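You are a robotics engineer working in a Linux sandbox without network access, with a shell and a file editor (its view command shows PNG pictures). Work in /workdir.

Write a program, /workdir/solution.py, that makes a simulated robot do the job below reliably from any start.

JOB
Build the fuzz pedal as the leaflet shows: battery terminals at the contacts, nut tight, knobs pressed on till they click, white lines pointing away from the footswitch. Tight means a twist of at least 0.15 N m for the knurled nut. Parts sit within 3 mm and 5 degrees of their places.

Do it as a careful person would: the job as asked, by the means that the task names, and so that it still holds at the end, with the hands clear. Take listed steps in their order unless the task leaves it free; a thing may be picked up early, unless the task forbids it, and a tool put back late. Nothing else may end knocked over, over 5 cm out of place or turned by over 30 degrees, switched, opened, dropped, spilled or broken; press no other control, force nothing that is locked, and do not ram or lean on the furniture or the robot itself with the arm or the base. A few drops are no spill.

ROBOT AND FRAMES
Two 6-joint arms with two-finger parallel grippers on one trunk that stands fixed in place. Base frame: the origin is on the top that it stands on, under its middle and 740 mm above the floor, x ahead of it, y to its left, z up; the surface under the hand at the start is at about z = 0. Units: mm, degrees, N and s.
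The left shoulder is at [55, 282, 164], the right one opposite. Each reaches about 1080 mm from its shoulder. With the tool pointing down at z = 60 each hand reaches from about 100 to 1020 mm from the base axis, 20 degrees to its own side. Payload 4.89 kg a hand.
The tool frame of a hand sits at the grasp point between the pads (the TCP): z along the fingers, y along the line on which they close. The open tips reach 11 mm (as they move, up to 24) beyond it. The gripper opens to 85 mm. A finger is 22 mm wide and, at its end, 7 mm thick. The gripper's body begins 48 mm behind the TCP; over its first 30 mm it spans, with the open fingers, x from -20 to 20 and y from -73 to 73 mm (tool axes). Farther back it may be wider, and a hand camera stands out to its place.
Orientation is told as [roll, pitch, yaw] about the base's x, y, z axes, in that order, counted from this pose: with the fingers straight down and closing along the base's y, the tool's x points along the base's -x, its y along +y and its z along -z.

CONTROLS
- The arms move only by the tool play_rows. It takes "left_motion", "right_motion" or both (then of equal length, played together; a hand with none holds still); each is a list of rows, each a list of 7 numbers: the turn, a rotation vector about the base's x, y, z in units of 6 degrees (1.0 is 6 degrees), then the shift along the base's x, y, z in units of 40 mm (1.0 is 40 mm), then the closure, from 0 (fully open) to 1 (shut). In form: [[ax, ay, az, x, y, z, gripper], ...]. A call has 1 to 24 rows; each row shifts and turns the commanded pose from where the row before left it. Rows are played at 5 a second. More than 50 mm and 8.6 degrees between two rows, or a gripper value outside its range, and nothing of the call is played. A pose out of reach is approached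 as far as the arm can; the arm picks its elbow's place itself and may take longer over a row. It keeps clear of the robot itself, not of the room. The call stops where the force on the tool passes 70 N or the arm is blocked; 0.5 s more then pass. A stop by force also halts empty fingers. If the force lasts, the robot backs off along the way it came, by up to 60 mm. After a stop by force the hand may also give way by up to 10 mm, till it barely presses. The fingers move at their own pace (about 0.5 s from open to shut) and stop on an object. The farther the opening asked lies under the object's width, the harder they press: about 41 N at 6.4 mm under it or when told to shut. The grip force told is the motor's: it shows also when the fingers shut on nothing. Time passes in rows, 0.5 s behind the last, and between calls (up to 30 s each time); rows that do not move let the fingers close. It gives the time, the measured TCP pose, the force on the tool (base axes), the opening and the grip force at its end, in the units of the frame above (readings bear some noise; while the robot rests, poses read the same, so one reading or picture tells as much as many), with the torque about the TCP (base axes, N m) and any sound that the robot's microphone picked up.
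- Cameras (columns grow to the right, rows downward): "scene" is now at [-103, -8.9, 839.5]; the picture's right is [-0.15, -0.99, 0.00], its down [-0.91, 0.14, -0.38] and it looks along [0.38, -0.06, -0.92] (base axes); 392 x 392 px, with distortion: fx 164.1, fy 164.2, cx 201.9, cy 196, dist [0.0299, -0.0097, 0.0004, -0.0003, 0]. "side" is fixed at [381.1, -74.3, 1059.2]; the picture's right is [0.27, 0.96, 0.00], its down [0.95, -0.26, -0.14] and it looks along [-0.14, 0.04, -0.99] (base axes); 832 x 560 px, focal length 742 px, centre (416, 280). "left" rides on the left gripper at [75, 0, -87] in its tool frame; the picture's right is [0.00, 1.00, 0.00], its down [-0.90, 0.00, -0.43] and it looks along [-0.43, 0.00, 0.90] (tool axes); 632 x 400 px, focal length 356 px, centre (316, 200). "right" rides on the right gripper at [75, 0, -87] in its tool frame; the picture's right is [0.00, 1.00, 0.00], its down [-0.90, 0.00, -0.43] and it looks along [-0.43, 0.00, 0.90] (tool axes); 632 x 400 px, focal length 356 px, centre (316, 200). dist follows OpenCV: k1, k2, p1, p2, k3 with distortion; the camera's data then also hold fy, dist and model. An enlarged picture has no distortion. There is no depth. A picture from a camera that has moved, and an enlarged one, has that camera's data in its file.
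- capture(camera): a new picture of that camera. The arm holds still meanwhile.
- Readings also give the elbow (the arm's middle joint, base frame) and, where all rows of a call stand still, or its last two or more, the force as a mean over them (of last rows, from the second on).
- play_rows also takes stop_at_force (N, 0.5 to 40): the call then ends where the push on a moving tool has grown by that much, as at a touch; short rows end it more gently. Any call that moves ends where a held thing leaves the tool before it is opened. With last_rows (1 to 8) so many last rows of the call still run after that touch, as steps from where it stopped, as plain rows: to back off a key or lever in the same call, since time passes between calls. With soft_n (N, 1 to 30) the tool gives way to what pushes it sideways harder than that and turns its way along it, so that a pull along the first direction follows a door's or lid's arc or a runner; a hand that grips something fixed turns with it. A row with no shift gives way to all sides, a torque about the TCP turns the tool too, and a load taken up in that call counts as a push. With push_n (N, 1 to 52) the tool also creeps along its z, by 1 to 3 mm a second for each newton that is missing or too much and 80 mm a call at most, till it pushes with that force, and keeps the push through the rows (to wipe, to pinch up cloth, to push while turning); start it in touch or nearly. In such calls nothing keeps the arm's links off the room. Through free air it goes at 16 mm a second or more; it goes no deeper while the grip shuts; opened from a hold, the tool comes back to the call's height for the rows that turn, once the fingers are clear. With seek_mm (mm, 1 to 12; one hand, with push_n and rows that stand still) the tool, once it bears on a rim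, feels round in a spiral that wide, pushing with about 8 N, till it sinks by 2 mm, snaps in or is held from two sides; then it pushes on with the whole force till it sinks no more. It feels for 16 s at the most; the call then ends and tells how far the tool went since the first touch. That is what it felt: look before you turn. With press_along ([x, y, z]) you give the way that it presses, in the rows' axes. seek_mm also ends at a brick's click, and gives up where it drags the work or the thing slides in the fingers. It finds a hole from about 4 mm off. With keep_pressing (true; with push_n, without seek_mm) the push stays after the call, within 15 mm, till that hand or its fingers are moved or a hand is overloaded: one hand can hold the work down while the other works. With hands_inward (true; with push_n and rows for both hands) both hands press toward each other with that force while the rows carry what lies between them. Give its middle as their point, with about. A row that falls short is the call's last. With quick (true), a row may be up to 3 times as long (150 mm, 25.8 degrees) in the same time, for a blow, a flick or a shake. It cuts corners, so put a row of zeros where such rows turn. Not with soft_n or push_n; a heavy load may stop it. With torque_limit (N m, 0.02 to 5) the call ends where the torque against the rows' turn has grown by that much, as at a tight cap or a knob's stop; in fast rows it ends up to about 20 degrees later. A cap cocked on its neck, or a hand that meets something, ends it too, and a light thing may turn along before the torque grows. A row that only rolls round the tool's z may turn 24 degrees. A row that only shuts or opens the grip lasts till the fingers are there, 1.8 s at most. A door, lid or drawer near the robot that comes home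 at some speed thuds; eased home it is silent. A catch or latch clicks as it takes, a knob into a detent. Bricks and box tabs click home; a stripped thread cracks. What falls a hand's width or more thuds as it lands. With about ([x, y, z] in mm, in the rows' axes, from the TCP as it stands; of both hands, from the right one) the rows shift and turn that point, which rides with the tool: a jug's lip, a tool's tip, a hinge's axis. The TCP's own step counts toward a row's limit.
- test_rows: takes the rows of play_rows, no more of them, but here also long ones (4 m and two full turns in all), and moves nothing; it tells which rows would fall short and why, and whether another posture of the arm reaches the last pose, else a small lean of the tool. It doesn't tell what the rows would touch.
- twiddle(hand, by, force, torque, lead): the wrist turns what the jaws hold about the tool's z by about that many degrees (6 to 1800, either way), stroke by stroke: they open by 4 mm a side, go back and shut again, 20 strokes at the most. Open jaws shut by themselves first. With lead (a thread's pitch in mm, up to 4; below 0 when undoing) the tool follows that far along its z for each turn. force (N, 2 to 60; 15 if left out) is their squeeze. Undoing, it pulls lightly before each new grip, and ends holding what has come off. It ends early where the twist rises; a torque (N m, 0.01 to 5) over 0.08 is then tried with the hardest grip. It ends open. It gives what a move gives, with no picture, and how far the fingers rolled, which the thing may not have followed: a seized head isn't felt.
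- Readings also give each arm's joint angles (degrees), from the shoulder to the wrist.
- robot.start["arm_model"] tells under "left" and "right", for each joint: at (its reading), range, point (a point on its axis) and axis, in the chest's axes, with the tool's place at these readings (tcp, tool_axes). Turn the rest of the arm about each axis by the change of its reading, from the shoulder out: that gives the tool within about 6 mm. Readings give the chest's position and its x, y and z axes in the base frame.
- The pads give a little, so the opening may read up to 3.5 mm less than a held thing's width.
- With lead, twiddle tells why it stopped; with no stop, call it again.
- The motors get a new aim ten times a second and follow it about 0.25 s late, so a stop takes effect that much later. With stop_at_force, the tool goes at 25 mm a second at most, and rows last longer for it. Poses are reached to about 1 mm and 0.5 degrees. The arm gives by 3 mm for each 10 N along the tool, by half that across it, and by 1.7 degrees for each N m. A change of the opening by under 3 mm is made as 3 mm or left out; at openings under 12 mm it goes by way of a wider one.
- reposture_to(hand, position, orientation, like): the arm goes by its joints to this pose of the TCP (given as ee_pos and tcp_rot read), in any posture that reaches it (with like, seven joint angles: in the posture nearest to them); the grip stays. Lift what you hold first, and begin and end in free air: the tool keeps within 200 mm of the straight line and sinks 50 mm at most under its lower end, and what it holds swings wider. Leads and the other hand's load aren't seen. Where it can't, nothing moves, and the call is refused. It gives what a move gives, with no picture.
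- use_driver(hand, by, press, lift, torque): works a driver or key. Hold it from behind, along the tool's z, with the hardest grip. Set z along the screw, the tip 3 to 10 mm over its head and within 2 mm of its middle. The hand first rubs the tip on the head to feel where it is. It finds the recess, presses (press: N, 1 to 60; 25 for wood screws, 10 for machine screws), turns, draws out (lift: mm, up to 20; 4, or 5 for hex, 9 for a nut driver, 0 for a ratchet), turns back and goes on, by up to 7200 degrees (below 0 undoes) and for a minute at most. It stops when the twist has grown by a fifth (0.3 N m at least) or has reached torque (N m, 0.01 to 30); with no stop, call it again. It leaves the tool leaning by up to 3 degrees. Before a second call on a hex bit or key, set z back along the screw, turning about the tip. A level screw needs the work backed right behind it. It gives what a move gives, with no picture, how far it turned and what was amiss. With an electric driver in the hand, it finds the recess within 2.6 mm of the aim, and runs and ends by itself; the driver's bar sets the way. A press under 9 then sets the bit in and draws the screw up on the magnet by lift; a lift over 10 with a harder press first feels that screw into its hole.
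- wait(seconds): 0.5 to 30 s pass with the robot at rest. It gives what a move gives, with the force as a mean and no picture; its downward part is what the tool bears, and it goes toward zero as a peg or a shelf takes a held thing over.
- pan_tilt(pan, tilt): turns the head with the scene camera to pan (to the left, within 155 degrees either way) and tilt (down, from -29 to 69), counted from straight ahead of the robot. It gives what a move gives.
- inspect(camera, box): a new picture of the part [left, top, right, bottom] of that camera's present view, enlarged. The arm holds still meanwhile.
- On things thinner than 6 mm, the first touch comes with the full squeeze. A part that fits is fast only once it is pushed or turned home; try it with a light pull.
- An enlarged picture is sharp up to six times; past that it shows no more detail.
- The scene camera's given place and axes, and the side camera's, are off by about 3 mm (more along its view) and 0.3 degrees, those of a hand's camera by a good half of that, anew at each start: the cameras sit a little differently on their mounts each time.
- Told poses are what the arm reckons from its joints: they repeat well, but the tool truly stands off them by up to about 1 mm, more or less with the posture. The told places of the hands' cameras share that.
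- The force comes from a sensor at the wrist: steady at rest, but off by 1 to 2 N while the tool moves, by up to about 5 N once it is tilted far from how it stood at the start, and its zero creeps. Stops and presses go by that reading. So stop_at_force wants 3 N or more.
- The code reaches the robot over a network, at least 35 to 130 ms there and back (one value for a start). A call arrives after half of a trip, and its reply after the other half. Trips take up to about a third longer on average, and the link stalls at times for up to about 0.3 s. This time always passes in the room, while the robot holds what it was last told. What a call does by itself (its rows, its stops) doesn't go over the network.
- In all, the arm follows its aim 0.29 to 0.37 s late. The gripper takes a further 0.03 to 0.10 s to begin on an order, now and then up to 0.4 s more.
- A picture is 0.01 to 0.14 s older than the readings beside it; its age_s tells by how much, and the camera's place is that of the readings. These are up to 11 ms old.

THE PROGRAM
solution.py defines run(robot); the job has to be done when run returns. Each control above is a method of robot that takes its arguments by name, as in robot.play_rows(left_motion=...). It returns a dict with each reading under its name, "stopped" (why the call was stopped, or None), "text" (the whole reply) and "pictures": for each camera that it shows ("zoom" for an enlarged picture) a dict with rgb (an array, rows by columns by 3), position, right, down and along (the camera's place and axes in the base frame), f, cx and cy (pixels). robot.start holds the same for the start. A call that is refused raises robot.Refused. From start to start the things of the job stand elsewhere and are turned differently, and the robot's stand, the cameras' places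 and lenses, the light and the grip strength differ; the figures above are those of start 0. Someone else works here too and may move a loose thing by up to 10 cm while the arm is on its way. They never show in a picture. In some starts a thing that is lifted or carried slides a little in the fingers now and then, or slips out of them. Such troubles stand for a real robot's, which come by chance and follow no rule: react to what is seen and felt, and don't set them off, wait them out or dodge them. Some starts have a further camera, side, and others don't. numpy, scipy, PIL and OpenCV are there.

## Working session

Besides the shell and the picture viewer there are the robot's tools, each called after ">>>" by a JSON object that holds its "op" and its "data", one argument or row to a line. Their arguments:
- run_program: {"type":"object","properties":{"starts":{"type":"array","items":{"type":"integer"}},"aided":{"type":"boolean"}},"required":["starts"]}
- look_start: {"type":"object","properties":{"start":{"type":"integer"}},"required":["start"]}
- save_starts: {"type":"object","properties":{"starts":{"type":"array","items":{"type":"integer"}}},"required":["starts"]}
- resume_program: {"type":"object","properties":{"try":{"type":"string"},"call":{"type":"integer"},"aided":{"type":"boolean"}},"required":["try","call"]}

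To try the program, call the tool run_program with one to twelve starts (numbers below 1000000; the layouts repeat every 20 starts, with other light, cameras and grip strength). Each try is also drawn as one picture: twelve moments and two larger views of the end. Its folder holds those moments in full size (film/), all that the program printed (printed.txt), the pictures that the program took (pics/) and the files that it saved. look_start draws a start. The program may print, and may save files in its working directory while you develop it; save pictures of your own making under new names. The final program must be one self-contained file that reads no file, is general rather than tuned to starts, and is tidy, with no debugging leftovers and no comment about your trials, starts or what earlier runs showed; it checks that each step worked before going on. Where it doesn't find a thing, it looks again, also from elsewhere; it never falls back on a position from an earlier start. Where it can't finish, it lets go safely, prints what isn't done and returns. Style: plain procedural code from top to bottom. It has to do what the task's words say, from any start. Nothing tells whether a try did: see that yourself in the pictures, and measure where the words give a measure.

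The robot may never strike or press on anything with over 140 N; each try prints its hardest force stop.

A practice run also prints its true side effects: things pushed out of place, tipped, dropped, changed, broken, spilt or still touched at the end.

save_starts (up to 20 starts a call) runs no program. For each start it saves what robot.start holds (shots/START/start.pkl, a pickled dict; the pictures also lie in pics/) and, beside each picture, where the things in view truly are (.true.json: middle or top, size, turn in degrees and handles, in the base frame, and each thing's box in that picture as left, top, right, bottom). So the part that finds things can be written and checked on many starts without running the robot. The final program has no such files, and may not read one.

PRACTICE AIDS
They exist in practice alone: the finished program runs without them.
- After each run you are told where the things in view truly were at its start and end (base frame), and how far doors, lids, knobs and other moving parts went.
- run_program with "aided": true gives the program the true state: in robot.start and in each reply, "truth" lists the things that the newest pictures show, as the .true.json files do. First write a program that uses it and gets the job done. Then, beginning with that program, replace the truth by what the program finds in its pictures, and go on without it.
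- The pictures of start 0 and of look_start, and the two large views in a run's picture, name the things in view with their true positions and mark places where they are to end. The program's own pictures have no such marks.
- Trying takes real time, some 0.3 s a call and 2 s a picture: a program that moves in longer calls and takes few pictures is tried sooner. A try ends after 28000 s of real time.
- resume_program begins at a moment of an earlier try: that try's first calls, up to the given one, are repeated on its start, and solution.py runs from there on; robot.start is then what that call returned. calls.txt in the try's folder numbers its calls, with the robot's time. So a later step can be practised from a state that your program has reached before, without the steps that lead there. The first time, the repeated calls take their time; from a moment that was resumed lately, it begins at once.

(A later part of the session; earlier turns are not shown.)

```bash
cd /workdir && ls && wc -l src/*.py && cat src/p1_geom.py src/p2_motion.py
```

```text
__pycache__
build.sh
dev
pics
runs
shots
solution.py
src
src_v1
src_v2
start0
  138 src/p1_geom.py
  270 src/p2_motion.py
  219 src/p3_fit.py
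  254 src/p4_find.py
  493 src/p5_task.py
 1374 total
"""Build the fuzz pedal: battery, circuit board, shell, knurled nut and three knobs.

The parts are found with the hand cameras, first by colour and then by fitting their outlines.
Lengths are in mm, angles in degrees, forces in N, and poses are 4 x 4 matrices. The pedal's own
frame has its origin under the middle of the chassis, y away from the footswitch and z up.
"""
import cv2
import numpy as np
from numpy.linalg import inv, norm
from scipy.spatial import cKDTree
from scipy.spatial.distance import cdist
from scipy.spatial.transform import Rotation


# ---------------------------------------------------------------------------------------------
# Poses and solids
# ---------------------------------------------------------------------------------------------

RED, GREEN, BLUE, NAVY, GOLD, PALE, DARK = np.array([
    (0.8, -0.45, -0.4), (-0.4, 0.8, -0.45), (-0.7, -0.5, 0.5), (0.9, -2.6, 1.7), (0.7, 0.0, -0.7), (0.8, 0.55, 0.2), (-0.65, -0.65, -0.4)])


def frame(pos=(0, 0, 0), yaw=0.0, turn=None):
    """A pose from a position and either a yaw or a rotation vector."""
    pose = np.eye(4)
    pose[:3, :3] = Rotation.from_rotvec([0, 0, yaw] if turn is None else turn, degrees=True).as_matrix()
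    pose[:3, 3] = pos
    return pose


def apply(pose, points):
    return np.asarray(points, float) @ pose[:3, :3].T + pose[:3, 3]


def turn_of(pose):
    return Rotation.from_matrix(pose[:3, :3]).as_rotvec(degrees=True)


def yaw_of(pose):
    return np.degrees(np.arctan2(pose[1, 0] - pose[0, 1], pose[0, 0] + pose[1, 1]))


def tilt_of(pose):
    return np.degrees(np.arccos(np.clip(pose[2, 2], -1, 1)))


def gap(a, b):
    """The distance and the angle between two poses."""
    return norm(a[:3, 3] - b[:3, 3]), norm(turn_of(inv(a) @ b))


def raised(pose, height):
    return frame((0, 0, height)) @ pose


def wrap(angle):
    return (angle + 180) % 360 - 180


def block(x, y, hx, hy, z0, z1, tint=PALE, corner=0.0, bevel=0.0, weight=1.0, hole=False, lid=False, foot=True):
    """An upright prism over a rounded rectangle, or a hole of that shape.

    tint is the way in which its colour stands out, and its outline counts with that weight in a
    fit. With lid, the whole rim of its top shows in a picture; without foot, its lower rim does not.
    """
    corner = max(corner, bevel)
    count = int(corner * 1.6) + 2
    arc = (np.arange(count) + 0.5) / count * np.pi / 2
    spokes = np.c_[np.cos(arc), np.sin(arc)]
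    rim, normals = [], []
    for quarter, (a, b) in enumerate([(hx, hy), (hy, hx)] * 2):
        turn = frame(yaw=90 * quarter)[:2, :2].T
        n = int(min(2 * (b - corner) / 0.9, 40))
        side = np.c_[np.full(n, a - bevel), ((np.arange(n) + 0.5) / max(n, 1) * 2 - 1) * (b - corner)]
        rim += [side @ turn, ([a - corner, b - corner] + (corner - bevel) * spokes) @ turn]
        normals += [np.tile([1.0, 0.0], (n, 1)) @ turn, spokes @ turn]
    normals = np.vstack(normals)
    return dict(mid=np.array([x, y, (z0 + z1) / 2]), half=np.array([hx, hy, (z1 - z0) / 2]), tint=tint, corner=corner,
                bevel=bevel, weight=weight, hole=hole, lid=lid, foot=foot, rim=np.vstack(rim) + [x, y],
                normals=-normals if hole else normals, used=(np.abs(normals).max(1) > 0.9999) | (corner >= 1.5))


def rod(x, y, radius, z0, z1, tint=PALE, **looks):
    return block(x, y, radius, radius, z0, z1, tint, corner=radius, **looks)


def shifted(solids, by):
    return [dict(s, mid=s["mid"] + by, rim=s["rim"] + by[:2]) for s in solids]


def skin(solids):
    """Points over the sides of the solids, to keep clear of."""
    points = []
    for s in solids:
        if not s["hole"]:
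            rim = (s["rim"] + s["bevel"] * s["normals"])[::2]
            for z in s["mid"][2] + s["half"][2] * np.linspace(1, -1, int(s["half"][2] / 4) + 2):
                points.append(np.c_[rim, np.full(len(rim), z)])
    return np.vstack(points)


# ---------------------------------------------------------------------------------------------
# The parts
# ---------------------------------------------------------------------------------------------

SWITCH_Y = -38.0
POTS = [(0, -13), (-15, 17), (15, 17)]

SHAPES = {
    "chassis": [block(0, 0, 29, 60, 3, 5.6, corner=4, lid=True, foot=False),
                block(0, SWITCH_Y, 10, 10, 5.6, 34, BLUE, bevel=0.8, foot=False),
                rod(0, SWITCH_Y, 8.5, 34, 36.1, weight=0),
                rod(0, SWITCH_Y, 6, 36.1, 46, foot=False),
                rod(0, SWITCH_Y, 4.85, 46, 56.2, foot=False),
                rod(0, SWITCH_Y, 4, 56.2, 58, weight=0),
                block(0, -6.9, 14, 1.2, 5.6, 14.7, DARK),
                block(0, 48.9, 14, 1.2, 5.6, 14.7, DARK, weight=0.3),
                *[block(x, y, 1.2, 6.8, 5.6, 14.7, DARK) for x in (-15.2, 15.2) for y in (-1.3, 43.3)],
                *[rod(x, y, 2.86, 5.6, 24.6, GOLD, foot=False) for x in (-20, 20) for y in (-7, 49)],
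                *[rod(x, y, 1.6, 24.6, 29.9, GOLD, foot=False) for x, y in ((-20, -7), (20, 49))]],
    "battery": [block(0, -7.27, 13.25, 16.97, 0, 17.2, NAVY, bevel=1),
                block(0, 16.97, 13.25, 7.27, 0, 17.2, bevel=1),
                *[block(x, 25.5, 3.6, 1.25, 5, 12, weight=0) for x in (-6.4, 6.4)]],
    "board": [block(0, 0, 25, 33, 0, 1.6, GREEN, corner=2, lid=True, foot=False),
              *[rod(x, y, 2, 0, 1.6, -GREEN, hole=True, lid=True, foot=False) for x, y in ((-20, -28), (20, 28))],
              *[rod(x, y, 8, 1.6, 10.6, lid=True, foot=False) for x, y in POTS],
              *[rod(x, y, 3, 10.6, 27.6, foot=False) for x, y in POTS],
              *[rod(x, y, 2.4, 27.6, 29.2, weight=0) for x, y in POTS],
              *[block(x, y, 3.5, 4.5, 1.6, 6.6, tint, bevel=0.6)
                for x, y, tint in ((-17, -4, RED), (17, -4, GOLD), (17, -18, DARK))]],
    "shell": [block(0, 0, 29, 60, 0, 33, RED, corner=4, bevel=0.3, foot=False),
              rod(0, SWITCH_Y, 6.5, 30.5, 33, -RED, hole=True),
              *[rod(x, y + 21, 3.8, 30.5, 33, -RED, hole=True) for x, y in POTS]],
    "nut": [rod(0, 0, 11.6, 0, 9.2, lid=True, foot=False),
            rod(0, 0, 6.7, 8.7, 9.2, DARK, hole=True, lid=True, foot=False)],
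    "knob": [rod(0, 0, 8.38, 0, 16.3, DARK, bevel=1),
             block(0, 3.8, 0.95, 3.8, 16.4, 16.7, lid=True, foot=False, weight=3)],
}


# ---------------------------------------------------------------------------------------------
# The robot's body and the room to keep clear of
# ---------------------------------------------------------------------------------------------

SIDE = {"left": 1, "right": -1}
OTHER = {"left": "right", "right": "left"}
DOWN = np.diag([-1.0, 1.0, -1.0, 1.0])
UP = np.array([0.0, 0.0, 1.0])
OPEN = 85.2
RIGHT_WALL = -545

state = {}


def tool_pose(pos, yaw=0.0, pitch=0.0):
    return frame(pos, yaw) @ frame(turn=(0, pitch, 0)) @ DOWN


def tip_reach(width):
    """How far the fingertips reach beyond the TCP at this opening."""
    return np.interp(width, [0, 17, 34, 51, 68, 85], [23.6, 24.2, 23.0, 20.5, 16.6, 10.7])


def chain(a, b, radius, count):
    """Balls (x, y, z, radius) along a line."""
    return np.c_[np.linspace(a, b, count), np.full(count, radius)]


POST = np.vstack([chain((0, 0, 5), (0, 0, 45), 48, 3), chain((-5, 0, 100), (-103, 0, 760), 22, 28),
                  chain((-110, -12, 85), (58, -12, 85), 16, 12), chain((-110, 12, 85), (58, 12, 85), 16, 12),
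                  chain((-103, -40, 830), (-103, 40, 830), 70, 3)])


def posture(hand, tool):
    """The arm with its elbow up for this tool pose, or None out of reach.

    It gives the heading of the arm, the roll of its last joint, and balls over its three stretches.
    """
    side, along = SIDE[hand], tool[:3, 2]
    base = np.array([60.0, 420.0 * side, 164.0])
    wrist = tool[:3, 3] - 242 * along
    dx, dy = (wrist - base)[:2]
    if np.hypot(dx, dy) < 165:
        return None
    heading = np.arctan2(dy, dx) + side * np.arcsin(134 / np.hypot(dx, dy))
    ahead = np.array([np.cos(heading), np.sin(heading), 0])
    inward = side * np.array([ahead[1], -ahead[0], 0])
    axis = side * np.cross(inward, along)
    if norm(axis) < 0.3:
        return None
    axis /= norm(axis)
    bend = wrist - 100 * axis
    out, up = (bend - base) @ ahead, bend[2] - base[2]
    span = np.hypot(out, up)
    if not 135 < span < 805:
        return None
    lift = np.arctan2(up, out) + np.arccos((425 ** 2 + span ** 2 - 392 ** 2) / (850 * span))
    elbow = base + 425 * (np.cos(lift) * ahead + np.sin(lift) * UP)
    roll = np.degrees(np.arctan2(np.cross(axis, tool[:3, 0]) @ along, -axis @ tool[:3, 0]))
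    near = np.vstack([chain(base - 150 * UP, base - 130 * UP, 74, 2), chain(base - 90 * UP, base + 15 * UP, 62, 4),
                      chain(base + 50 * inward, base + 158 * inward, 64, 4),
                      chain(base + 138 * inward, elbow + 138 * inward, 54, 12)])
    middle = np.vstack([chain(elbow + 158 * inward, elbow, 64, 5),
                        chain(elbow + 7 * inward, bend - 127 * inward, 45, 12)])
    far = np.vstack([chain(bend - 145 * inward, bend, 44, 6), chain(bend - 18 * axis, wrist, 44, 5),
                     chain(wrist - 18 * along, wrist + 130 * along, 42, 6)])
    return dict(heading=np.degrees(heading), roll=roll, near=near, middle=middle, far=far)


def hand_balls(width):
    """Balls over the gripper's body with its camera, and over its fingers, in the tool frame."""
    tip, y = tip_reach(width), width / 2
    body = [chain((50, 0, -108), (50, 0, -108), 14, 1), chain((82, -6, -101), (82, 6, -101), 24, 2)]
    fingers = []
    for s in (-1, 1):
        knuckle = (0, s * (43 + 0.12 * width), -68)
        body += [chain((0, 0, -68), knuckle, 22, 3), chain(knuckle, (0, s * (y + 10), tip - 50), 17, 4)]
        fingers += [chain((-7.8, s * (y + 3.5), tip - z), (7.8, s * (y + 3.5), tip - z), 3.7, 5) for z in (3.7, 9, 16, 26)]
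        fingers += [chain((0, s * (y + 7), tip - 18), (0, s * (y + 8), tip - 34), 7, 3)]
    return np.vstack(body), np.vstack(fingers)


def placed(pose, balls):
    return np.c_[apply(pose, balls[:, :3]), balls[:, 3]]


def apart(a, b):
    return (cdist(a[:, :3], b[:, :3]) - a[:, 3:] - b[:, 3]).min()


def whole_arm(hand, tool):
    arm = posture(hand, tool)
    return np.vstack([arm["near"], arm["middle"], arm["far"], placed(tool, np.vstack(hand_balls(OPEN)))])


def room(hand, tools, width=OPEN, load=None, without=None):
    """The least room to spare over these tool poses: for the arm, and from the things on the bench.

    load holds points of a held part in the tool frame; without is a part that does not count.
    """
    body, fingers = hand_balls(width)
    gripper = np.vstack([body, fingers])
    if load is not None:
        gripper = np.vstack([gripper, np.c_[load, np.zeros(len(load))]])
    other = whole_arm(OTHER[hand], state["aim"][OTHER[hand]] if hand == state["hand"] else parking(OTHER[hand]))
    arm_room, grippers, wrists = np.inf, [], []
    for tool in tools:
        arm = posture(hand, tool)
        if arm is None or abs(arm["roll"]) > 166:
            return -np.inf, -np.inf
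        own = placed(tool, gripper)
        links = np.vstack([arm["middle"], arm["far"], own])
        every = np.vstack([arm["near"], links])
        arm_room = min(arm_room, apart(own, arm["near"]) - 25, apart(arm["far"], arm["near"]) - 30,
                       apart(every, POST) - 12, apart(every, other) - 20,
                       (every[:, 1] - every[:, 3]).min() - RIGHT_WALL, (placed(tool, body) @ [0, 0, 1, -1]).min() - 8,
                       (arm["far"] @ [0, 0, 1, -1]).min() - 40)
        grippers.append(own)
        wrists.append(arm["far"])
    grippers = np.vstack(grippers)
    front = np.vstack([grippers, *wrists])
    arm_room = min(arm_room, (state["leaflets"].query(front[:, :3], distance_upper_bound=110)[0] - front[:, 3]).min() - 8)
    low = grippers[grippers[:, 2] < 110]
    if len(low) == 0:
        return arm_room, 50.0
    return arm_room, (cdist(low[:, :3], things(without, low[:, :2])) - low[:, 3:]).min(initial=50.0)


def on_bench():
    """The parts on the bench whose place is known."""
    return [part for part in state["parts"] if part["pose"] is not None]


def things(without=None, around=None):
    """Points over all that is known to lie on the bench, or over as much of it as is near these places."""
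    points = np.vstack([state["clutter"], *[apply(p["pose"], p["skin"]) for p in on_bench() if p is not without]])
    if around is not None:
        points = points[cKDTree(around).query(points[:, :2], distance_upper_bound=45)[0] < 45]
    return points


def glide(hand, start, goal, step=38.0):
    """Poses along the straight line to the goal, turning the way round that the last joint allows."""
    ends = [posture(hand, pose) or dict(roll=0, heading=0) for pose in (start, goal)]
    yaws = [yaw_of(pose @ DOWN) for pose in (start, goal)]
    leans = [turn_of(pose @ DOWN @ frame(yaw=-yaw)) for pose, yaw in zip((start, goal), yaws)]
    turn = ends[1]["roll"] + ends[1]["heading"] - ends[0]["roll"] - ends[0]["heading"]
    turn += wrap(yaws[1] - yaws[0] - turn)
    shift = goal[:3, 3] - start[:3, 3]
    count = int(max(norm(shift) / step, (abs(turn) + norm(leans[1] - leans[0])) / 8)) + 1
    return [frame(start[:3, 3] + s * shift, turn=leans[0] + s * (leans[1] - leans[0])) @ frame(yaw=yaws[0] + s * turn) @ DOWN
            for s in np.arange(1, count + 1) / count]


def routes(hand, start, goal, width, load):
    """Clear ways from start to goal, as lists of corner poses: up, across and down, the simplest first."""
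    def spare(poses):
        arm_room, bench_room = room(hand, poses, width, load)
        return min(arm_room, bench_room - 6)

    needed = min(0, spare([start]), spare([goal])) - 2
    if needed < -100:
        return
    for height in (TRAVEL, 200, 340):
        first, last = (raised(pose, max(0, height - pose[2, 3])) for pose in (start, goal))
        choices = [[first, last]]
        for x, y in ((290, 0), (330, 260 * SIDE[hand]), (330, -150 * SIDE[hand]), (420, 0), (210, 0)):
            hub_first, hub_last = first.copy(), last.copy()
            hub_first[:2, 3] = hub_last[:2, 3] = x, y
            choices += [[first, hub_last, last], [first, hub_first, last], [first, hub_first, hub_last, last]]
        for choice in choices:
            corners = [start]
            for pose in choice + [goal]:
                if max(gap(corners[-1], pose)) > 0.01:
                    corners.append(pose)
            if all(spare(glide(hand, a, b, 25)) >= needed for a, b in zip(corners, corners[1:])):
                yield corners


# ---------------------------------------------------------------------------------------------
# Moving
# ---------------------------------------------------------------------------------------------

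TRAVEL = 105.0


def call(control, **arguments):
    reply = getattr(state["robot"], control)(**arguments)
    if "left_ee_pos" in reply:
        state["reading"] = reply
        state["clicks"] += "snap" in reply["text"]
    return reply


def reading(hand, name):
    return np.array(state["reading"][f"{hand}_{name}"], float)


def measured(hand):
    turn = Rotation.from_euler("xyz", reading(hand, "tcp_rot"), degrees=True).as_rotvec(degrees=True)
    return frame(reading(hand, "ee_pos"), turn=turn) @ DOWN


def rows_for(hand, poses):
    closure = float(np.clip(1 - state["width"][hand] / OPEN, 0, 1))
    poses = [state["aim"][hand], *poses]
    return [[*map(float, turn_of(b @ inv(a)) / 6), *map(float, (b[:3, 3] - a[:3, 3]) / 40), closure]
            for a, b in zip(poses, poses[1:])]


def play(hand, poses, give=0, **options):
    """Moves the tool through the poses, and tells whether it was not stopped on its way.

    give is how far the tool may be held back by what it touches.
    """
    for i in range(0, len(poses), 24):
        reply = call("play_rows", **{hand + "_motion": rows_for(hand, poses[i:i + 24])}, **options)
        aim, now = poses[i:i + 24][-1], measured(hand)
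        short = max(gap(aim, now)) > 2.5 + give
        if reply["stopped"] or short or "push_n" in options:
            aim = now
        elif not give:
            aim = frame(0.7 * aim[:3, 3] + 0.3 * now[:3, 3], turn=0.3 * turn_of(now @ inv(aim))) @ frame(turn=turn_of(aim))
        state["aim"][hand] = aim
        if reply["stopped"] or (short and "push_n" not in options):
            return False
    return True


def move(hand, goal, step=38.0, **options):
    return play(hand, glide(hand, state["aim"][hand], goal, step), **options)


def set_width(hand, width):
    state["width"][hand] = width
    play(hand, [state["aim"][hand]], give=10)


def in_reach(hand, corners):
    """Whether the robot itself finds nothing in the way of a walk through these poses."""
    poses = [state["aim"][hand]]
    for corner in corners:
        poses += glide(hand, poses[-1], corner, 1000)[::-8][::-1]
    return len(poses) <= 25 and "fall short" not in call("test_rows", **{hand + "_motion": rows_for(hand, poses[1:])})["text"]


def load():
    """Points over the part in the hand, in the tool frame."""
    return apply(state["held"]["in_hand"], state["held"]["skin"][::3]) if state["held"] else None


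def travel(hand, goal, then=()):
    """Takes the tool to the goal by a clear route, if the poses in then can be reached from there."""
    for tried, corners in enumerate(routes(hand, state["aim"][hand], goal, max(state["width"][hand], reading(hand, "width")), load())):
        if in_reach(hand, [*corners[1:], *then] or corners):
            return play(hand, [pose for a, b in zip(corners, corners[1:]) for pose in glide(hand, a, b)])
        if tried == 3:
            break
    return False


def parking(hand):
    return tool_pose((45, 180 * SIDE[hand], 705), -60 * SIDE[hand])


def park(hand):
    """Folds the arm up over its shoulder, which leaves the whole bench to the other one."""
    return gap(state["aim"][hand], parking(hand))[0] < 5 or travel(hand, parking(hand))
```

```bash
cd /workdir && cat src/p3_fit.py src/p4_find.py
```

```text
# ---------------------------------------------------------------------------------------------
# Pictures, and fitting the outline of a part to them
# ---------------------------------------------------------------------------------------------

LENS = frame((75, 0, -87), turn=(0, -25.53, 0)) @ frame(yaw=90)


def view_from(hand, tool, picture):
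    """A picture's optics with the pose of the camera, and with what the hand itself puts in the way."""
    own = [(finger_solids(reading(hand, "width")), tool)]
    if state["held"]:
        own.append((state["held"]["solids"], tool @ state["held"]["in_hand"]))
    return dict(tool=tool, camera=tool @ state["lens"][hand], own=own, f=picture["f"],
                centre=np.array([picture["cx"], picture["cy"]]) - 0.5, size=np.array(picture["rgb"].shape[1::-1]))


def pixels(view, points):
    seen = apply(inv(view["camera"]), points)
    return seen[..., :2] / np.maximum(seen[..., 2:], 1) * view["f"] + view["centre"]


def on_level(view, spots, height):
    """Where the rays through these pixels meet the level plane at that height."""
    spots = np.asarray(spots, float)
    rays = np.concatenate([(spots - view["centre"]) / view["f"], np.ones_like(spots[..., :1])], -1) @ view["camera"][:3, :3].T
    eye = view["camera"][:3, 3]
    return eye + rays * (height - eye[2]) / np.minimum(rays[..., 2:], -0.05)


def in_picture(view, spots, margin=3):
    return ((spots >= margin) & (spots <= view["size"] - 1 - margin)).all(-1)


def look(hand, around=None):
    """A new view from the hand: all of it, or enlarged around these points."""
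    if around is None:
        picture = call("capture", camera=hand)["pictures"][hand]
    else:
        whole = view_from(hand, measured(hand), state["optics"][hand])
        spots, size = pixels(whole, around), whole["size"]
        half = size / 2 * np.clip(((np.ptp(spots, axis=0) + 14) / size).max(), 1 / 6, 1)
        middle = np.clip((spots.min(0) + spots.max(0)) / 2, half, size - half)
        picture = call("inspect", camera=hand, box=[int(round(v)) for v in (*(middle - half), *(middle + half))])["pictures"]["zoom"]
    tone = cv2.GaussianBlur(np.sqrt(picture["rgb"].astype(np.float32) + 4), (0, 0), 1.0)
    return dict(view_from(hand, measured(hand), picture), tone=tone)


def finger_solids(width):
    """What the fingers hide from the hand's camera, in the tool frame."""
    tip, y = tip_reach(width), width / 2
    return [solid for s in (-1, 1) for solid in (
        block(0, s * (y + 3.9), 11.2, 3.9, tip - 38, tip + 0.3), block(0, s * (y + 10), 9, 6, tip - 40, tip - 8),
        block(0, s * (y + 16), 19, 16, tip - 75, tip - 36))]


def hidden(points, eye, solids, margin=0.15):
    """Which of the points are hidden from the eye by one of the solids."""
    ray = (eye - points) / norm(eye - points, axis=1, keepdims=True)
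    ray[np.abs(ray) < 1e-9] = 1e-9
    result = np.zeros(len(points), bool)
    for s in solids:
        if s["hole"]:
            continue
        start, half = points - s["mid"], s["half"] + margin
        a, b = (-half - start) / ray, (half - start) / ray
        enter, leave = np.minimum(a, b).max(1), np.maximum(a, b).min(1)
        if s["corner"] == s["half"][0] == s["half"][1]:
            slope = (ray[:, :2] ** 2).sum(1)
            nearest = -(start[:, :2] * ray[:, :2]).sum(1) / slope
            inside = half[0] ** 2 - ((start[:, :2] + nearest[:, None] * ray[:, :2]) ** 2).sum(1)
            run = np.where(inside > 0, np.sqrt(np.abs(inside) / slope), -1e9)
            enter, leave = np.maximum(enter, nearest - run), np.minimum(leave, nearest + run)
        result |= (leave > np.maximum(enter, 0)) & (leave > 1.2)
    return result


def contour(solid, eye):
    """Points on a solid's outline as seen from the eye, each with the direction across the outline."""
    rim, normals, bevel, mid, half = (solid[key] for key in ("rim", "normals", "bevel", "mid", "half"))
    toward = ((eye[:2] - rim) * normals).sum(1)
    facing = toward > 0
    points, along = [], []
    for up in (1, -1) if solid["foot"] else (1,):
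        z = mid[2] + up * (half[2] - bevel)
        seen = (eye[2] - z) * up > 0
        shown = solid["used"] & ((facing != seen) | (solid["lid"] and up == 1 and seen))
        points.append(np.c_[rim[shown], np.full(shown.sum(), z)])
        along.append(np.c_[-normals[shown, 1], normals[shown, 0], np.zeros(shown.sum())])
    if not solid["hole"] and half[2] > 2:
        heights = mid[2] + np.arange(bevel + 1 - half[2], half[2] - bevel - 0.5, 1.5)
        for i in np.flatnonzero(facing != np.roll(facing, 1)):
            out = normals[i] * abs(toward[i - 1]) + normals[i - 1] * abs(toward[i])
            out /= norm(out)
            edge = mid[:2] + np.sign(out) * (half[:2] - solid["corner"]) + out * (solid["corner"] - bevel)
            points.append(np.c_[np.tile(edge, (len(heights), 1)), heights])
            along.append(np.tile(UP, (len(heights), 1)))
    points = np.vstack(points)
    across = np.cross(np.vstack(along), eye - points)
    across *= np.where((across * (points - mid)).sum(1) < 0, -1, 1)[:, None] / (norm(across, axis=1, keepdims=True) + 1e-9)
    return points + bevel * across, across


def outline(view, solids, pose, blockers=()):
    """The points of a part's outline that this view shows, with the direction across it, weight and tint.

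    blockers are pairs of solids and their pose that may stand in front, as the fingers may.
    """
    eye = view["camera"][:3, 3]
    own_eye = apply(inv(pose), eye)
    rows = []
    for s in solids:
        if s["weight"] > 0:
            points, across = contour(s, own_eye)
            others = [o for o in solids if o is not s and not (s["hole"] and bored(o, s))]
            rows.append(np.c_[points, across, np.tile([s["weight"], *s["tint"]], (len(points), 1))][~hidden(points, own_eye, others)])
    rows = np.vstack(rows)
    points = apply(pose, rows[:, :3])
    shown = in_picture(view, pixels(view, points))
    for others, place in (*view["own"], *blockers):
        if others is not solids:
            shown &= ~hidden(apply(inv(place), points), apply(inv(place), eye), others, 0.5)
    return points[shown], rows[shown, 3:6] @ pose[:3, :3].T, rows[shown, 6], rows[shown, 7:]


def bored(solid, hole):
    """Whether the hole opens in the top of that solid."""
    return abs(solid["mid"][2] + solid["half"][2] - hole["mid"][2] - hole["half"][2]) < 0.1


def edge_offsets(view, points, across, reach):
    """How far across the outline the picture's best edge lies at each point, and how strong it is."""
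    spots = pixels(view, points)
    ways = apply(inv(view["camera"]), points + across)[:, :2] - apply(inv(view["camera"]), points)[:, :2]
    ways /= norm(ways, axis=1, keepdims=True)
    scale = ((pixels(view, points + 0.1 * across) - spots) * ways).sum(1) * 10
    span = int(np.clip(reach * np.median(scale), 2, 60)) + 2
    steps = np.arange(-span, span + 1.0)
    lines = (spots[:, None] + steps[:, None] * ways[:, None]).astype(np.float32)
    profile = cv2.remap(view["tone"], lines[..., 0], lines[..., 1], cv2.INTER_LINEAR, borderMode=cv2.BORDER_REPLICATE)
    slope = norm(profile[:, 2:] - profile[:, :-2], axis=2) / 2
    peaks = (slope[:, 1:-1] >= slope[:, :-2]) & (slope[:, 1:-1] > slope[:, 2:])
    merit = np.sqrt(slope[:, 1:-1]) * peaks * np.exp(-(steps[2:-2] / span) ** 2)
    best = merit.argmax(1)
    a, b, c = (slope[np.arange(len(points)), best + i] for i in range(3))
    offsets = steps[best + 2] + np.clip(0.5 * (a - c) / np.minimum(a - 2 * b + c, -1e-6), -0.5, 0.5)
    return offsets / scale, b * (merit.max(1) > 0)


def fit(views, solids, pose, leeway, blockers=(), reaches=(3, 2, 1.4, 1, 0.7, 0.7)):
    """Refines a part's pose, and tells what share of its outline then lies on edges in the pictures.

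    leeway is how far off the given pose may be, along and about its own axes.
    """
    first, hold, share = pose, 1 / np.square(leeway), 0.0
    for reach in reaches:
        rows = []
        for view in views:
            points, across, weight, _ = outline(view, solids, pose, blockers)
            if len(points):
                offsets, strength = edge_offsets(view, points, across, reach)
                ways = across @ pose[:3, :3]
                rows.append(np.c_[ways, np.radians(np.cross(apply(inv(pose), points), ways)), offsets, weight, strength])
        if sum(map(len, rows)) < 12:
            return pose, 0.0
        rows = np.vstack(rows)
        slopes, (offsets, weight, strength) = rows[:, :6], rows[:, 6:].T
        trust = 4 * weight * np.clip(strength / 0.4, 0, 1) / (1 + (4 * offsets / reach) ** 2)
        drift = inv(first) @ pose
        step = np.linalg.solve(slopes.T @ (slopes * trust[:, None]) + np.diag(hold),
                               slopes.T @ (trust * offsets) - hold * np.r_[drift[:3, 3], turn_of(drift)])
        pose = pose @ frame(step[:3], turn=step[3:])
        share = np.average(np.clip(strength / 0.25, 0, 1) * (np.abs(offsets - slopes @ step) < 0.4), weights=weight)
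    return pose, share


def grid(reach, step, axes):
    """Shifts of up to reach along each of the axes."""
    ticks = np.arange(-round(reach / step), round(reach / step) + 1) * step
    return np.stack(np.meshgrid(*[ticks] * len(axes)), -1).reshape(-1, len(axes)) @ np.array(axes)


def search(views, solids, poses, shifts, step, blockers=()):
    """Each of the poses at the shift where the colours change across its outline as they should, the best first."""
    sums, totals = np.zeros((len(poses), len(shifts))), np.full(len(poses), 10.0)
    for view in views:
        depth = apply(inv(view["camera"]), poses[0][:3, 3])[2]
        tone = cv2.GaussianBlur(view["tone"], (0, 0), np.clip(0.5 * step * view["f"] / max(depth, 50), 0.5, 12))
        moves = (shifts @ view["camera"][:3, :3]).astype(np.float32)[:, None]
        for i, pose in enumerate(poses):
            points, across, weight, tint = outline(view, solids, pose, blockers)
            if len(points) == 0:
                continue
            few = slice(None, None, len(points) // 200 + 1)
            sides = []
            for side in (-step, step):
                seen = apply(inv(view["camera"]), points + side * across)[few].astype(np.float32) + moves
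                spots = (seen[..., :2] * (view["f"] / seen[..., 2:]) + view["centre"]).astype(np.float32)
                sides.append(cv2.remap(tone, spots, None, cv2.INTER_LINEAR, borderMode=cv2.BORDER_REPLICATE))
            sums[i] += np.clip(np.einsum("spc,pc->sp", sides[0] - sides[1], tint[few]) / 1.5, -1, 1) @ weight[few]
            totals[i] += weight[few].sum()
    scores = sums.max(1) / totals
    return [(scores[i], frame(shifts[sums[i].argmax()]) @ poses[i]) for i in np.argsort(-scores)]


FINGERS = [solid for s in (-1, 1) for solid in (block(10.95, s * 46.6, 0.05, 2.53, -26.76, 7.17, weight=2),
                                                block(0, s * 42.62, 11, 0.05, -26.76, 10.7, DARK, foot=False))]


def calibrate(hand):
    """Finds how the camera truly sits on the hand, from its pictures of the open fingers."""
    tool = measured(hand)
    views = [dict(look(hand, apply(tool, [(18, s * 56, -30), (-16, s * 38, 15), (16, s * 48, 15)])), own=[]) for s in (-1, 1)]
    found = search(views, FINGERS, [views[0]["tool"]], grid(8, 1, np.eye(3)), 1)[0][1]
    found, share = fit(views, FINGERS, found, (3, 3, 3, 0.3, 0.3, 0.3), reaches=(1, 0.7, 0.5, 0.4, 0.3))
    if share > 0.5:
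        state["lens"][hand] = inv(found) @ views[0]["camera"]
    return share > 0.5


# ---------------------------------------------------------------------------------------------
# Finding the parts and the obstacles
# ---------------------------------------------------------------------------------------------

CELL = 3.0
CELLS = np.stack(np.meshgrid(np.arange(-60, 660, CELL), np.arange(-510, 510, CELL), indexing="ij"), -1)
LEVEL = np.eye(3)[:2]
STILL = np.zeros((1, 3))
LEAFLET_SLOPE, LEAFLET_HEIGHT = 2.75, 270

# The patch that gives a part away: its colour, its area, and its middle in the part's frame.
PATCHES = {"shell": ("red", 8000, (0, 0, 28)), "board": ("green", 3100, (0, 0, 2)), "chassis": ("pale", 7000, (0, 0, 6)),
           "battery": ("pale", 480, (0, 17, 14)), "nut": ("pale", 480, (0, 0, 8)), "knob": ("dark", 290, (0, 0, 9))}

# How the small parts may lie once they have fallen over, as turns from upright.
TOPPLED = {"battery": [(0, 90, 0)], "nut": [(90, 0, 0)], "knob": [(90, 0, 0), (180, 0, 0)]}

OVERVIEWS = [tool_pose((x, y, 340), 0, pitch) for x, y, pitch in (
    (350, 190, 0), (240, 170, 30), (330, -40, 5), (220, -170, 35), (260, -280, 20), (350, -260, 0))]
CLOSER_VIEWS = [tool_pose((x, y, 230), 0, pitch) for x, y, pitch in (
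    (350, -340, 0), (260, -250, 35), (350, -110, 0), (220, -90, 35), (220, 110, 35), (350, 110, 0), (350, 300, 0), (280, 260, 35))]


def new_part(name):
    """A part has a pose on the bench if that is known, or else may have one in the hand or a seat on the pedal."""
    return dict(name=name, solids=SHAPES[name], skin=skin(SHAPES[name]), patch=PATCHES[name],
                pose=None, in_hand=None, seat=None, tried=[])


def missing():
    """The loose parts whose place is not known."""
    return [part for part in state["parts"] if all(part[key] is None for key in ("pose", "in_hand", "seat"))]


def corners_of(part, pose, margin):
    low, high = part["skin"].min(0) - margin, part["skin"].max(0) + margin
    return apply(pose, (low + high) / 2 + grid(1, 1, np.diag(high - low) / 2))


def neighbours(part, pose):
    """The solids of the other parts that stand near enough to hide some of this one."""
    return [(p["solids"], p["pose"]) for p in on_bench() if p is not part and gap(p["pose"], pose)[0] < 130]


def covered(view, bodies, margin):
    """The pixels that are covered by these pairs of solids and their pose."""
    mask = np.zeros(view["size"][::-1], np.uint8)
    for solids, pose in bodies:
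        for s in solids:
            points = apply(pose, s["mid"] + grid(1, 1, np.diag(s["half"] + margin)))
            points = points[apply(inv(view["camera"]), points)[:, 2] > 5]
            if len(points) > 2:
                cv2.fillConvexPoly(mask, cv2.convexHull(pixels(view, points).astype(np.int32)), 1)
    return mask > 0


def colours(view):
    """The pixels of each colour that matters, judged against the bench. The hand is left out."""
    sight = ~covered(view, view["own"], 1.5)
    logs = 2 * np.log(view["tone"])
    blue = logs[..., 2] - logs[..., 0]
    logs = logs - np.median(logs[sight & (blue > np.percentile(blue[sight], 80) - 0.25)], axis=0)
    blue, light = logs[..., 2] - logs[..., 0], logs.mean(2)
    green = 1.5 * (logs[..., 1] - light)
    masks = dict(any=sight, bench=(np.abs(blue) < 0.22) & (np.abs(green) < 0.15) & (light > -1.1) & (light < 0.55),
                 red=blue < -1.3, green=green > 0.3, dark=(light < -0.75) & (blue < -0.18) & (np.abs(green) < 0.2),
                 pale=((blue < -0.25) & (blue > -0.95) & (light > -0.25)) | (light > 0.6))
    return {name: mask & sight for name, mask in masks.items()}


def laid_flat(view, mask):
    """The cells of the bench that lie under these pixels."""
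    spots = pixels(view, np.dstack([CELLS, np.zeros(CELLS.shape[:2])])).astype(np.float32)
    return cv2.remap(mask.astype(np.float32), spots, None, cv2.INTER_LINEAR) > 0.5


def spread(cells, reach):
    return cv2.distanceTransform((~cells).astype(np.uint8), cv2.DIST_L2, 5) * CELL <= reach


def behind(bare):
    """The cells beyond the open bench, where the leaflets stand."""
    _, labels, stats, _ = cv2.connectedComponentsWithStats(bare.astype(np.uint8))
    bench = bare & (stats[labels, cv2.CC_STAT_AREA] > 8000 / CELL ** 2)
    return spread(~spread(bench, 60), 60) & (CELLS[..., 0] > 330)


def at_feet(places):
    """Whether these places lie at the foot of an arm or of the robot's post."""
    return np.any([norm(places - (x, y), axis=-1) < radius for x, y, radius in ((60, 420, 85), (60, -420, 85), (0, 0, 60))], axis=0)


def chart(views):
    """Maps the leaflets, and all else on the bench that is no known part."""
    seen, bare = np.zeros((2, *CELLS.shape[:2]), bool)
    for view in views:
        masks = colours(view)
        seen |= laid_flat(view, masks["any"])
        bare |= laid_flat(view, masks["any"] & (masks["bench"] | covered(view, [(p["solids"], p["pose"]) for p in on_bench()], 3)))
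    tall = spread(behind(bare), 25) & ~bare
    low = cv2.morphologyEx((seen & ~bare & ~tall & ~at_feet(CELLS)).astype(np.uint8), cv2.MORPH_OPEN, np.ones((3, 3))) > 0
    rims = CELLS[low & spread(~low, 2 * CELL)]
    state["clutter"] = np.vstack([np.c_[rims, np.full(len(rims), z)] for z in (4, 11, 18)])
    tops = np.dstack([CELLS, np.minimum(np.cumsum(tall, axis=0) * CELL * LEAFLET_SLOPE, LEAFLET_HEIGHT)])[::2, ::2][tall[::2, ::2]]
    columns = np.vstack([tops - depth * UP for depth in np.arange(0, LEAFLET_HEIGHT, 9)])
    state["leaflets"] = cKDTree(columns[columns[:, 2] > 0])


def patches(view, masks, beyond, part):
    """Patches of the part's colour and about its size, the likeliest first: their place, and how unsure it is."""
    colour, area, middle = part["patch"]
    known = covered(view, [(p["solids"], p["pose"]) for p in on_bench()], 1.5)
    mask = cv2.morphologyEx((masks[colour] & ~known).astype(np.uint8), cv2.MORPH_CLOSE, np.ones((3 if area < 1000 else 7,) * 2))
    ground = (masks["bench"] | known).astype(np.float32)
    found = []
    for rim in cv2.findContours(mask, cv2.RETR_EXTERNAL, cv2.CHAIN_APPROX_SIMPLE)[0]:
        rim = cv2.convexHull(rim)[:, 0]
        hull = on_level(view, rim, middle[2])[:, :2].astype(np.float32)
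        size = cv2.contourArea(hull)
        if 0.4 < size / area < 2.6 and in_picture(view, rim, 1).all():
            place = np.array(cv2.minAreaRect(hull)[0])
            ring = place + (hull - place) * (1 + 7 / norm(hull - place, axis=1, keepdims=True))
            ring = np.linspace(ring, np.roll(ring, 1, axis=0), 4)
            ring = pixels(view, np.dstack([ring, np.full(ring.shape[:2], middle[2])])).astype(np.float32)
            alone = cv2.remap(ground, ring, None, cv2.INTER_LINEAR).mean() > 0.55
            if alone and not at_feet(place) and cdist([place], beyond).min(initial=99) > CELL:
                found.append((abs(np.log(size / area)), np.r_[place, middle[2]], 4 + abs(size - area) ** 0.5 / 2.5))
    return [patch[1:] for patch in sorted(found, key=lambda patch: patch[0])]


def resting(part, turn):
    """The part's pose when it is turned like that and touches the bench."""
    return raised(frame(turn=turn), -apply(frame(turn=turn), part["skin"])[:, 2].min())


def leeway_of(part, pose):
    """How a part on the bench may lie otherwise than at that pose. Only the board may be propped up."""
    upright = np.abs(pose[2, :3]) > 0.5
    return (5, 5, 3, 6, 6, 8) if part["name"] == "board" else np.r_[np.where(upright, 0.02, 5), np.where(upright, 8, 0.02)]


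def distinct(found):
    """The three best of the scored poses that are turned differently."""
    chosen = []
    for score, pose in found:
        if all(gap(pose, other)[1] > 25 for _, other in chosen):
            chosen.append((score, pose))
    return chosen[:3]


def lie_of(view, part, place, reach, lie):
    """The part's pose with its patch near that place, lying like lie but for its yaw, and the score of its outline there."""
    solids, blockers = part["solids"], neighbours(part, frame(place))
    size = np.ptp(part["skin"], axis=0).max()
    step = float(np.clip(size / 28, 1.0, 4))
    plain = [s for s in solids if s["half"].max() > size / 18]
    centred = frame((*-apply(lie, part["patch"][2])[:2], 0)) @ lie
    yaws = [0] if part["name"] == "nut" and tilt_of(lie) < 1 else range(0, 360, 8)
    poses = [frame((*place[:2], 0), yaw) @ centred for yaw in yaws]
    found = distinct(search([view], plain, poses, grid(reach, step, LEVEL), step, blockers))
    if part["name"] == "board":
        leans = [frame((0, 0, 0.55 * tilt), turn=tilt * frame(yaw=way)[:3, 0]) for tilt in (14, 28) for way in range(0, 360, 45)]
        propped = [pose @ lean for _, pose in found for lean in leans]
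        found += search([view], plain, propped, grid(12, step, LEVEL), step, blockers)[:3]
    fitted = [fit([view], solids, pose, leeway_of(part, pose), blockers, (2 * step, 1.5 * step, step, 1.5, 1, 1))[0]
              for _, pose in found]
    score, pose = search([view], solids, fitted, STILL, 0.8, blockers)[0]
    shown, whole = outline(view, solids, pose, blockers)[2].sum(), outline(dict(view, own=()), solids, pose)[2].sum()
    return score * min(1, 1.25 * shown / (whole + 1)), pose


def scan(hand):
    """Looks for the parts whose place is not known in the hand's present view, and gives that view."""
    view = look(hand)
    masks = colours(view)
    beyond = CELLS[behind(laid_flat(view, masks["bench"]))]
    missed = set()
    for part in missing():
        if part["name"] not in missed:
            radius = norm(part["skin"][:, :2] - part["patch"][2][:2], axis=1).max()
            for place, reach in patches(view, masks, beyond, part)[:3]:
                score, pose = lie_of(look(hand, place + grid(1, 1, LEVEL) * (radius + reach + 6)), part, place, reach, np.eye(4))
                if score > 0.5:
                    part["pose"] = pose
                    break
            else:
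                missed.add(part["name"])
    return view


def survey(hand):
    """Finds the loose parts and the obstacles anew from high above."""
    views = []
    for tool in OVERVIEWS if state["aim"][hand][1, 3] > 0 else OVERVIEWS[::-1]:
        if travel(hand, tool):
            if not views:
                for part in on_bench():
                    part["pose"] = part["pose"] if part is state["pedal"] else None
            views.append(scan(hand))
    if len(views) == len(OVERVIEWS):
        chart(views)


def locate(name):
    """The parts of that name whose place is known. If there is none, it is looked for from high above, then from nearer."""
    def found():
        return [part for part in on_bench() if part["name"] == name]

    if not found():
        survey(state["hand"])
    for tool in CLOSER_VIEWS:
        if not found() and travel(state["hand"], tool):
            scan(state["hand"])
    return found()


def examine(hand, part, poses, leeway, shifts=STILL):
    """Looks closely for the part near one of the poses, the likeliest first. It gives the pose that it has there, or None."""
    solids, blockers = part["solids"], neighbours(part, poses[0])
    view = look(hand, corners_of(part, poses[0], np.abs(shifts).max() + 4))
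    best = search([view], solids, poses, shifts, 1, blockers)[0][1]
    found = []
    for start in [poses[0], best] if max(gap(poses[0], best)) > 0.1 else [best]:
        pose, share = fit([view], solids, start, leeway, blockers, (2, 1.4, 1, 0.7, 0.7, 0.7))
        found.append((share + search([view], solids, [pose], STILL, 0.8, blockers)[0][0], share, pose))
    merit, share, pose = max(found, key=lambda fitted: fitted[0])
    if part["name"] == "knob":
        line = fit([view], solids[1:], pose, (1, 1, 0.01, 0.01, 0.01, 8), blockers, (0.7, 0.5, 0.4, 0.3))[0]
        pose = pose @ frame(yaw=yaw_of(inv(pose) @ line))
    return pose if merit > 0.95 or share > 0.75 else None


def still_there(hand, part):
    """Whether a part on the bench lies about where it is thought to. Its pose is corrected, or else forgotten."""
    turns = {"knob": range(0, 360, 8), "nut": [0]}.get(part["name"], [0, -5, 5, 180])
    poses = [part["pose"] @ frame(yaw=yaw) for yaw in turns]
    part["pose"] = examine(hand, part, poses, leeway_of(part, part["pose"]), grid(8, 1, LEVEL))
    return part["pose"] is not None


def vantage(hand, part, tool):
    """A pose above the given one, and turned like it, from which the camera sees most of that part."""
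    choices = []
    for x, y in [(x, y) for x in (0, -25, 25, -50, 50) for y in (0, -40, 40, -80, 80)]:
        place = part["pose"][:3, 3] + tool[:3, :3] @ (x, y, 0)
        pose = frame((*(place - tool[:3, 3])[:2], 135 - tool[2, 3])) @ tool
        shown = outline(view_from(hand, pose, state["optics"][hand]), part["solids"], part["pose"])[2].sum()
        choices.append((shown * (1 - np.hypot(x, y) / 400), pose))
    for _, pose in sorted(choices, key=lambda choice: -choice[0]):
        if min(room(hand, [pose], reading(hand, "width"), load())) > 0:
            return pose
    return raised(tool, 135 - tool[2, 3])
```

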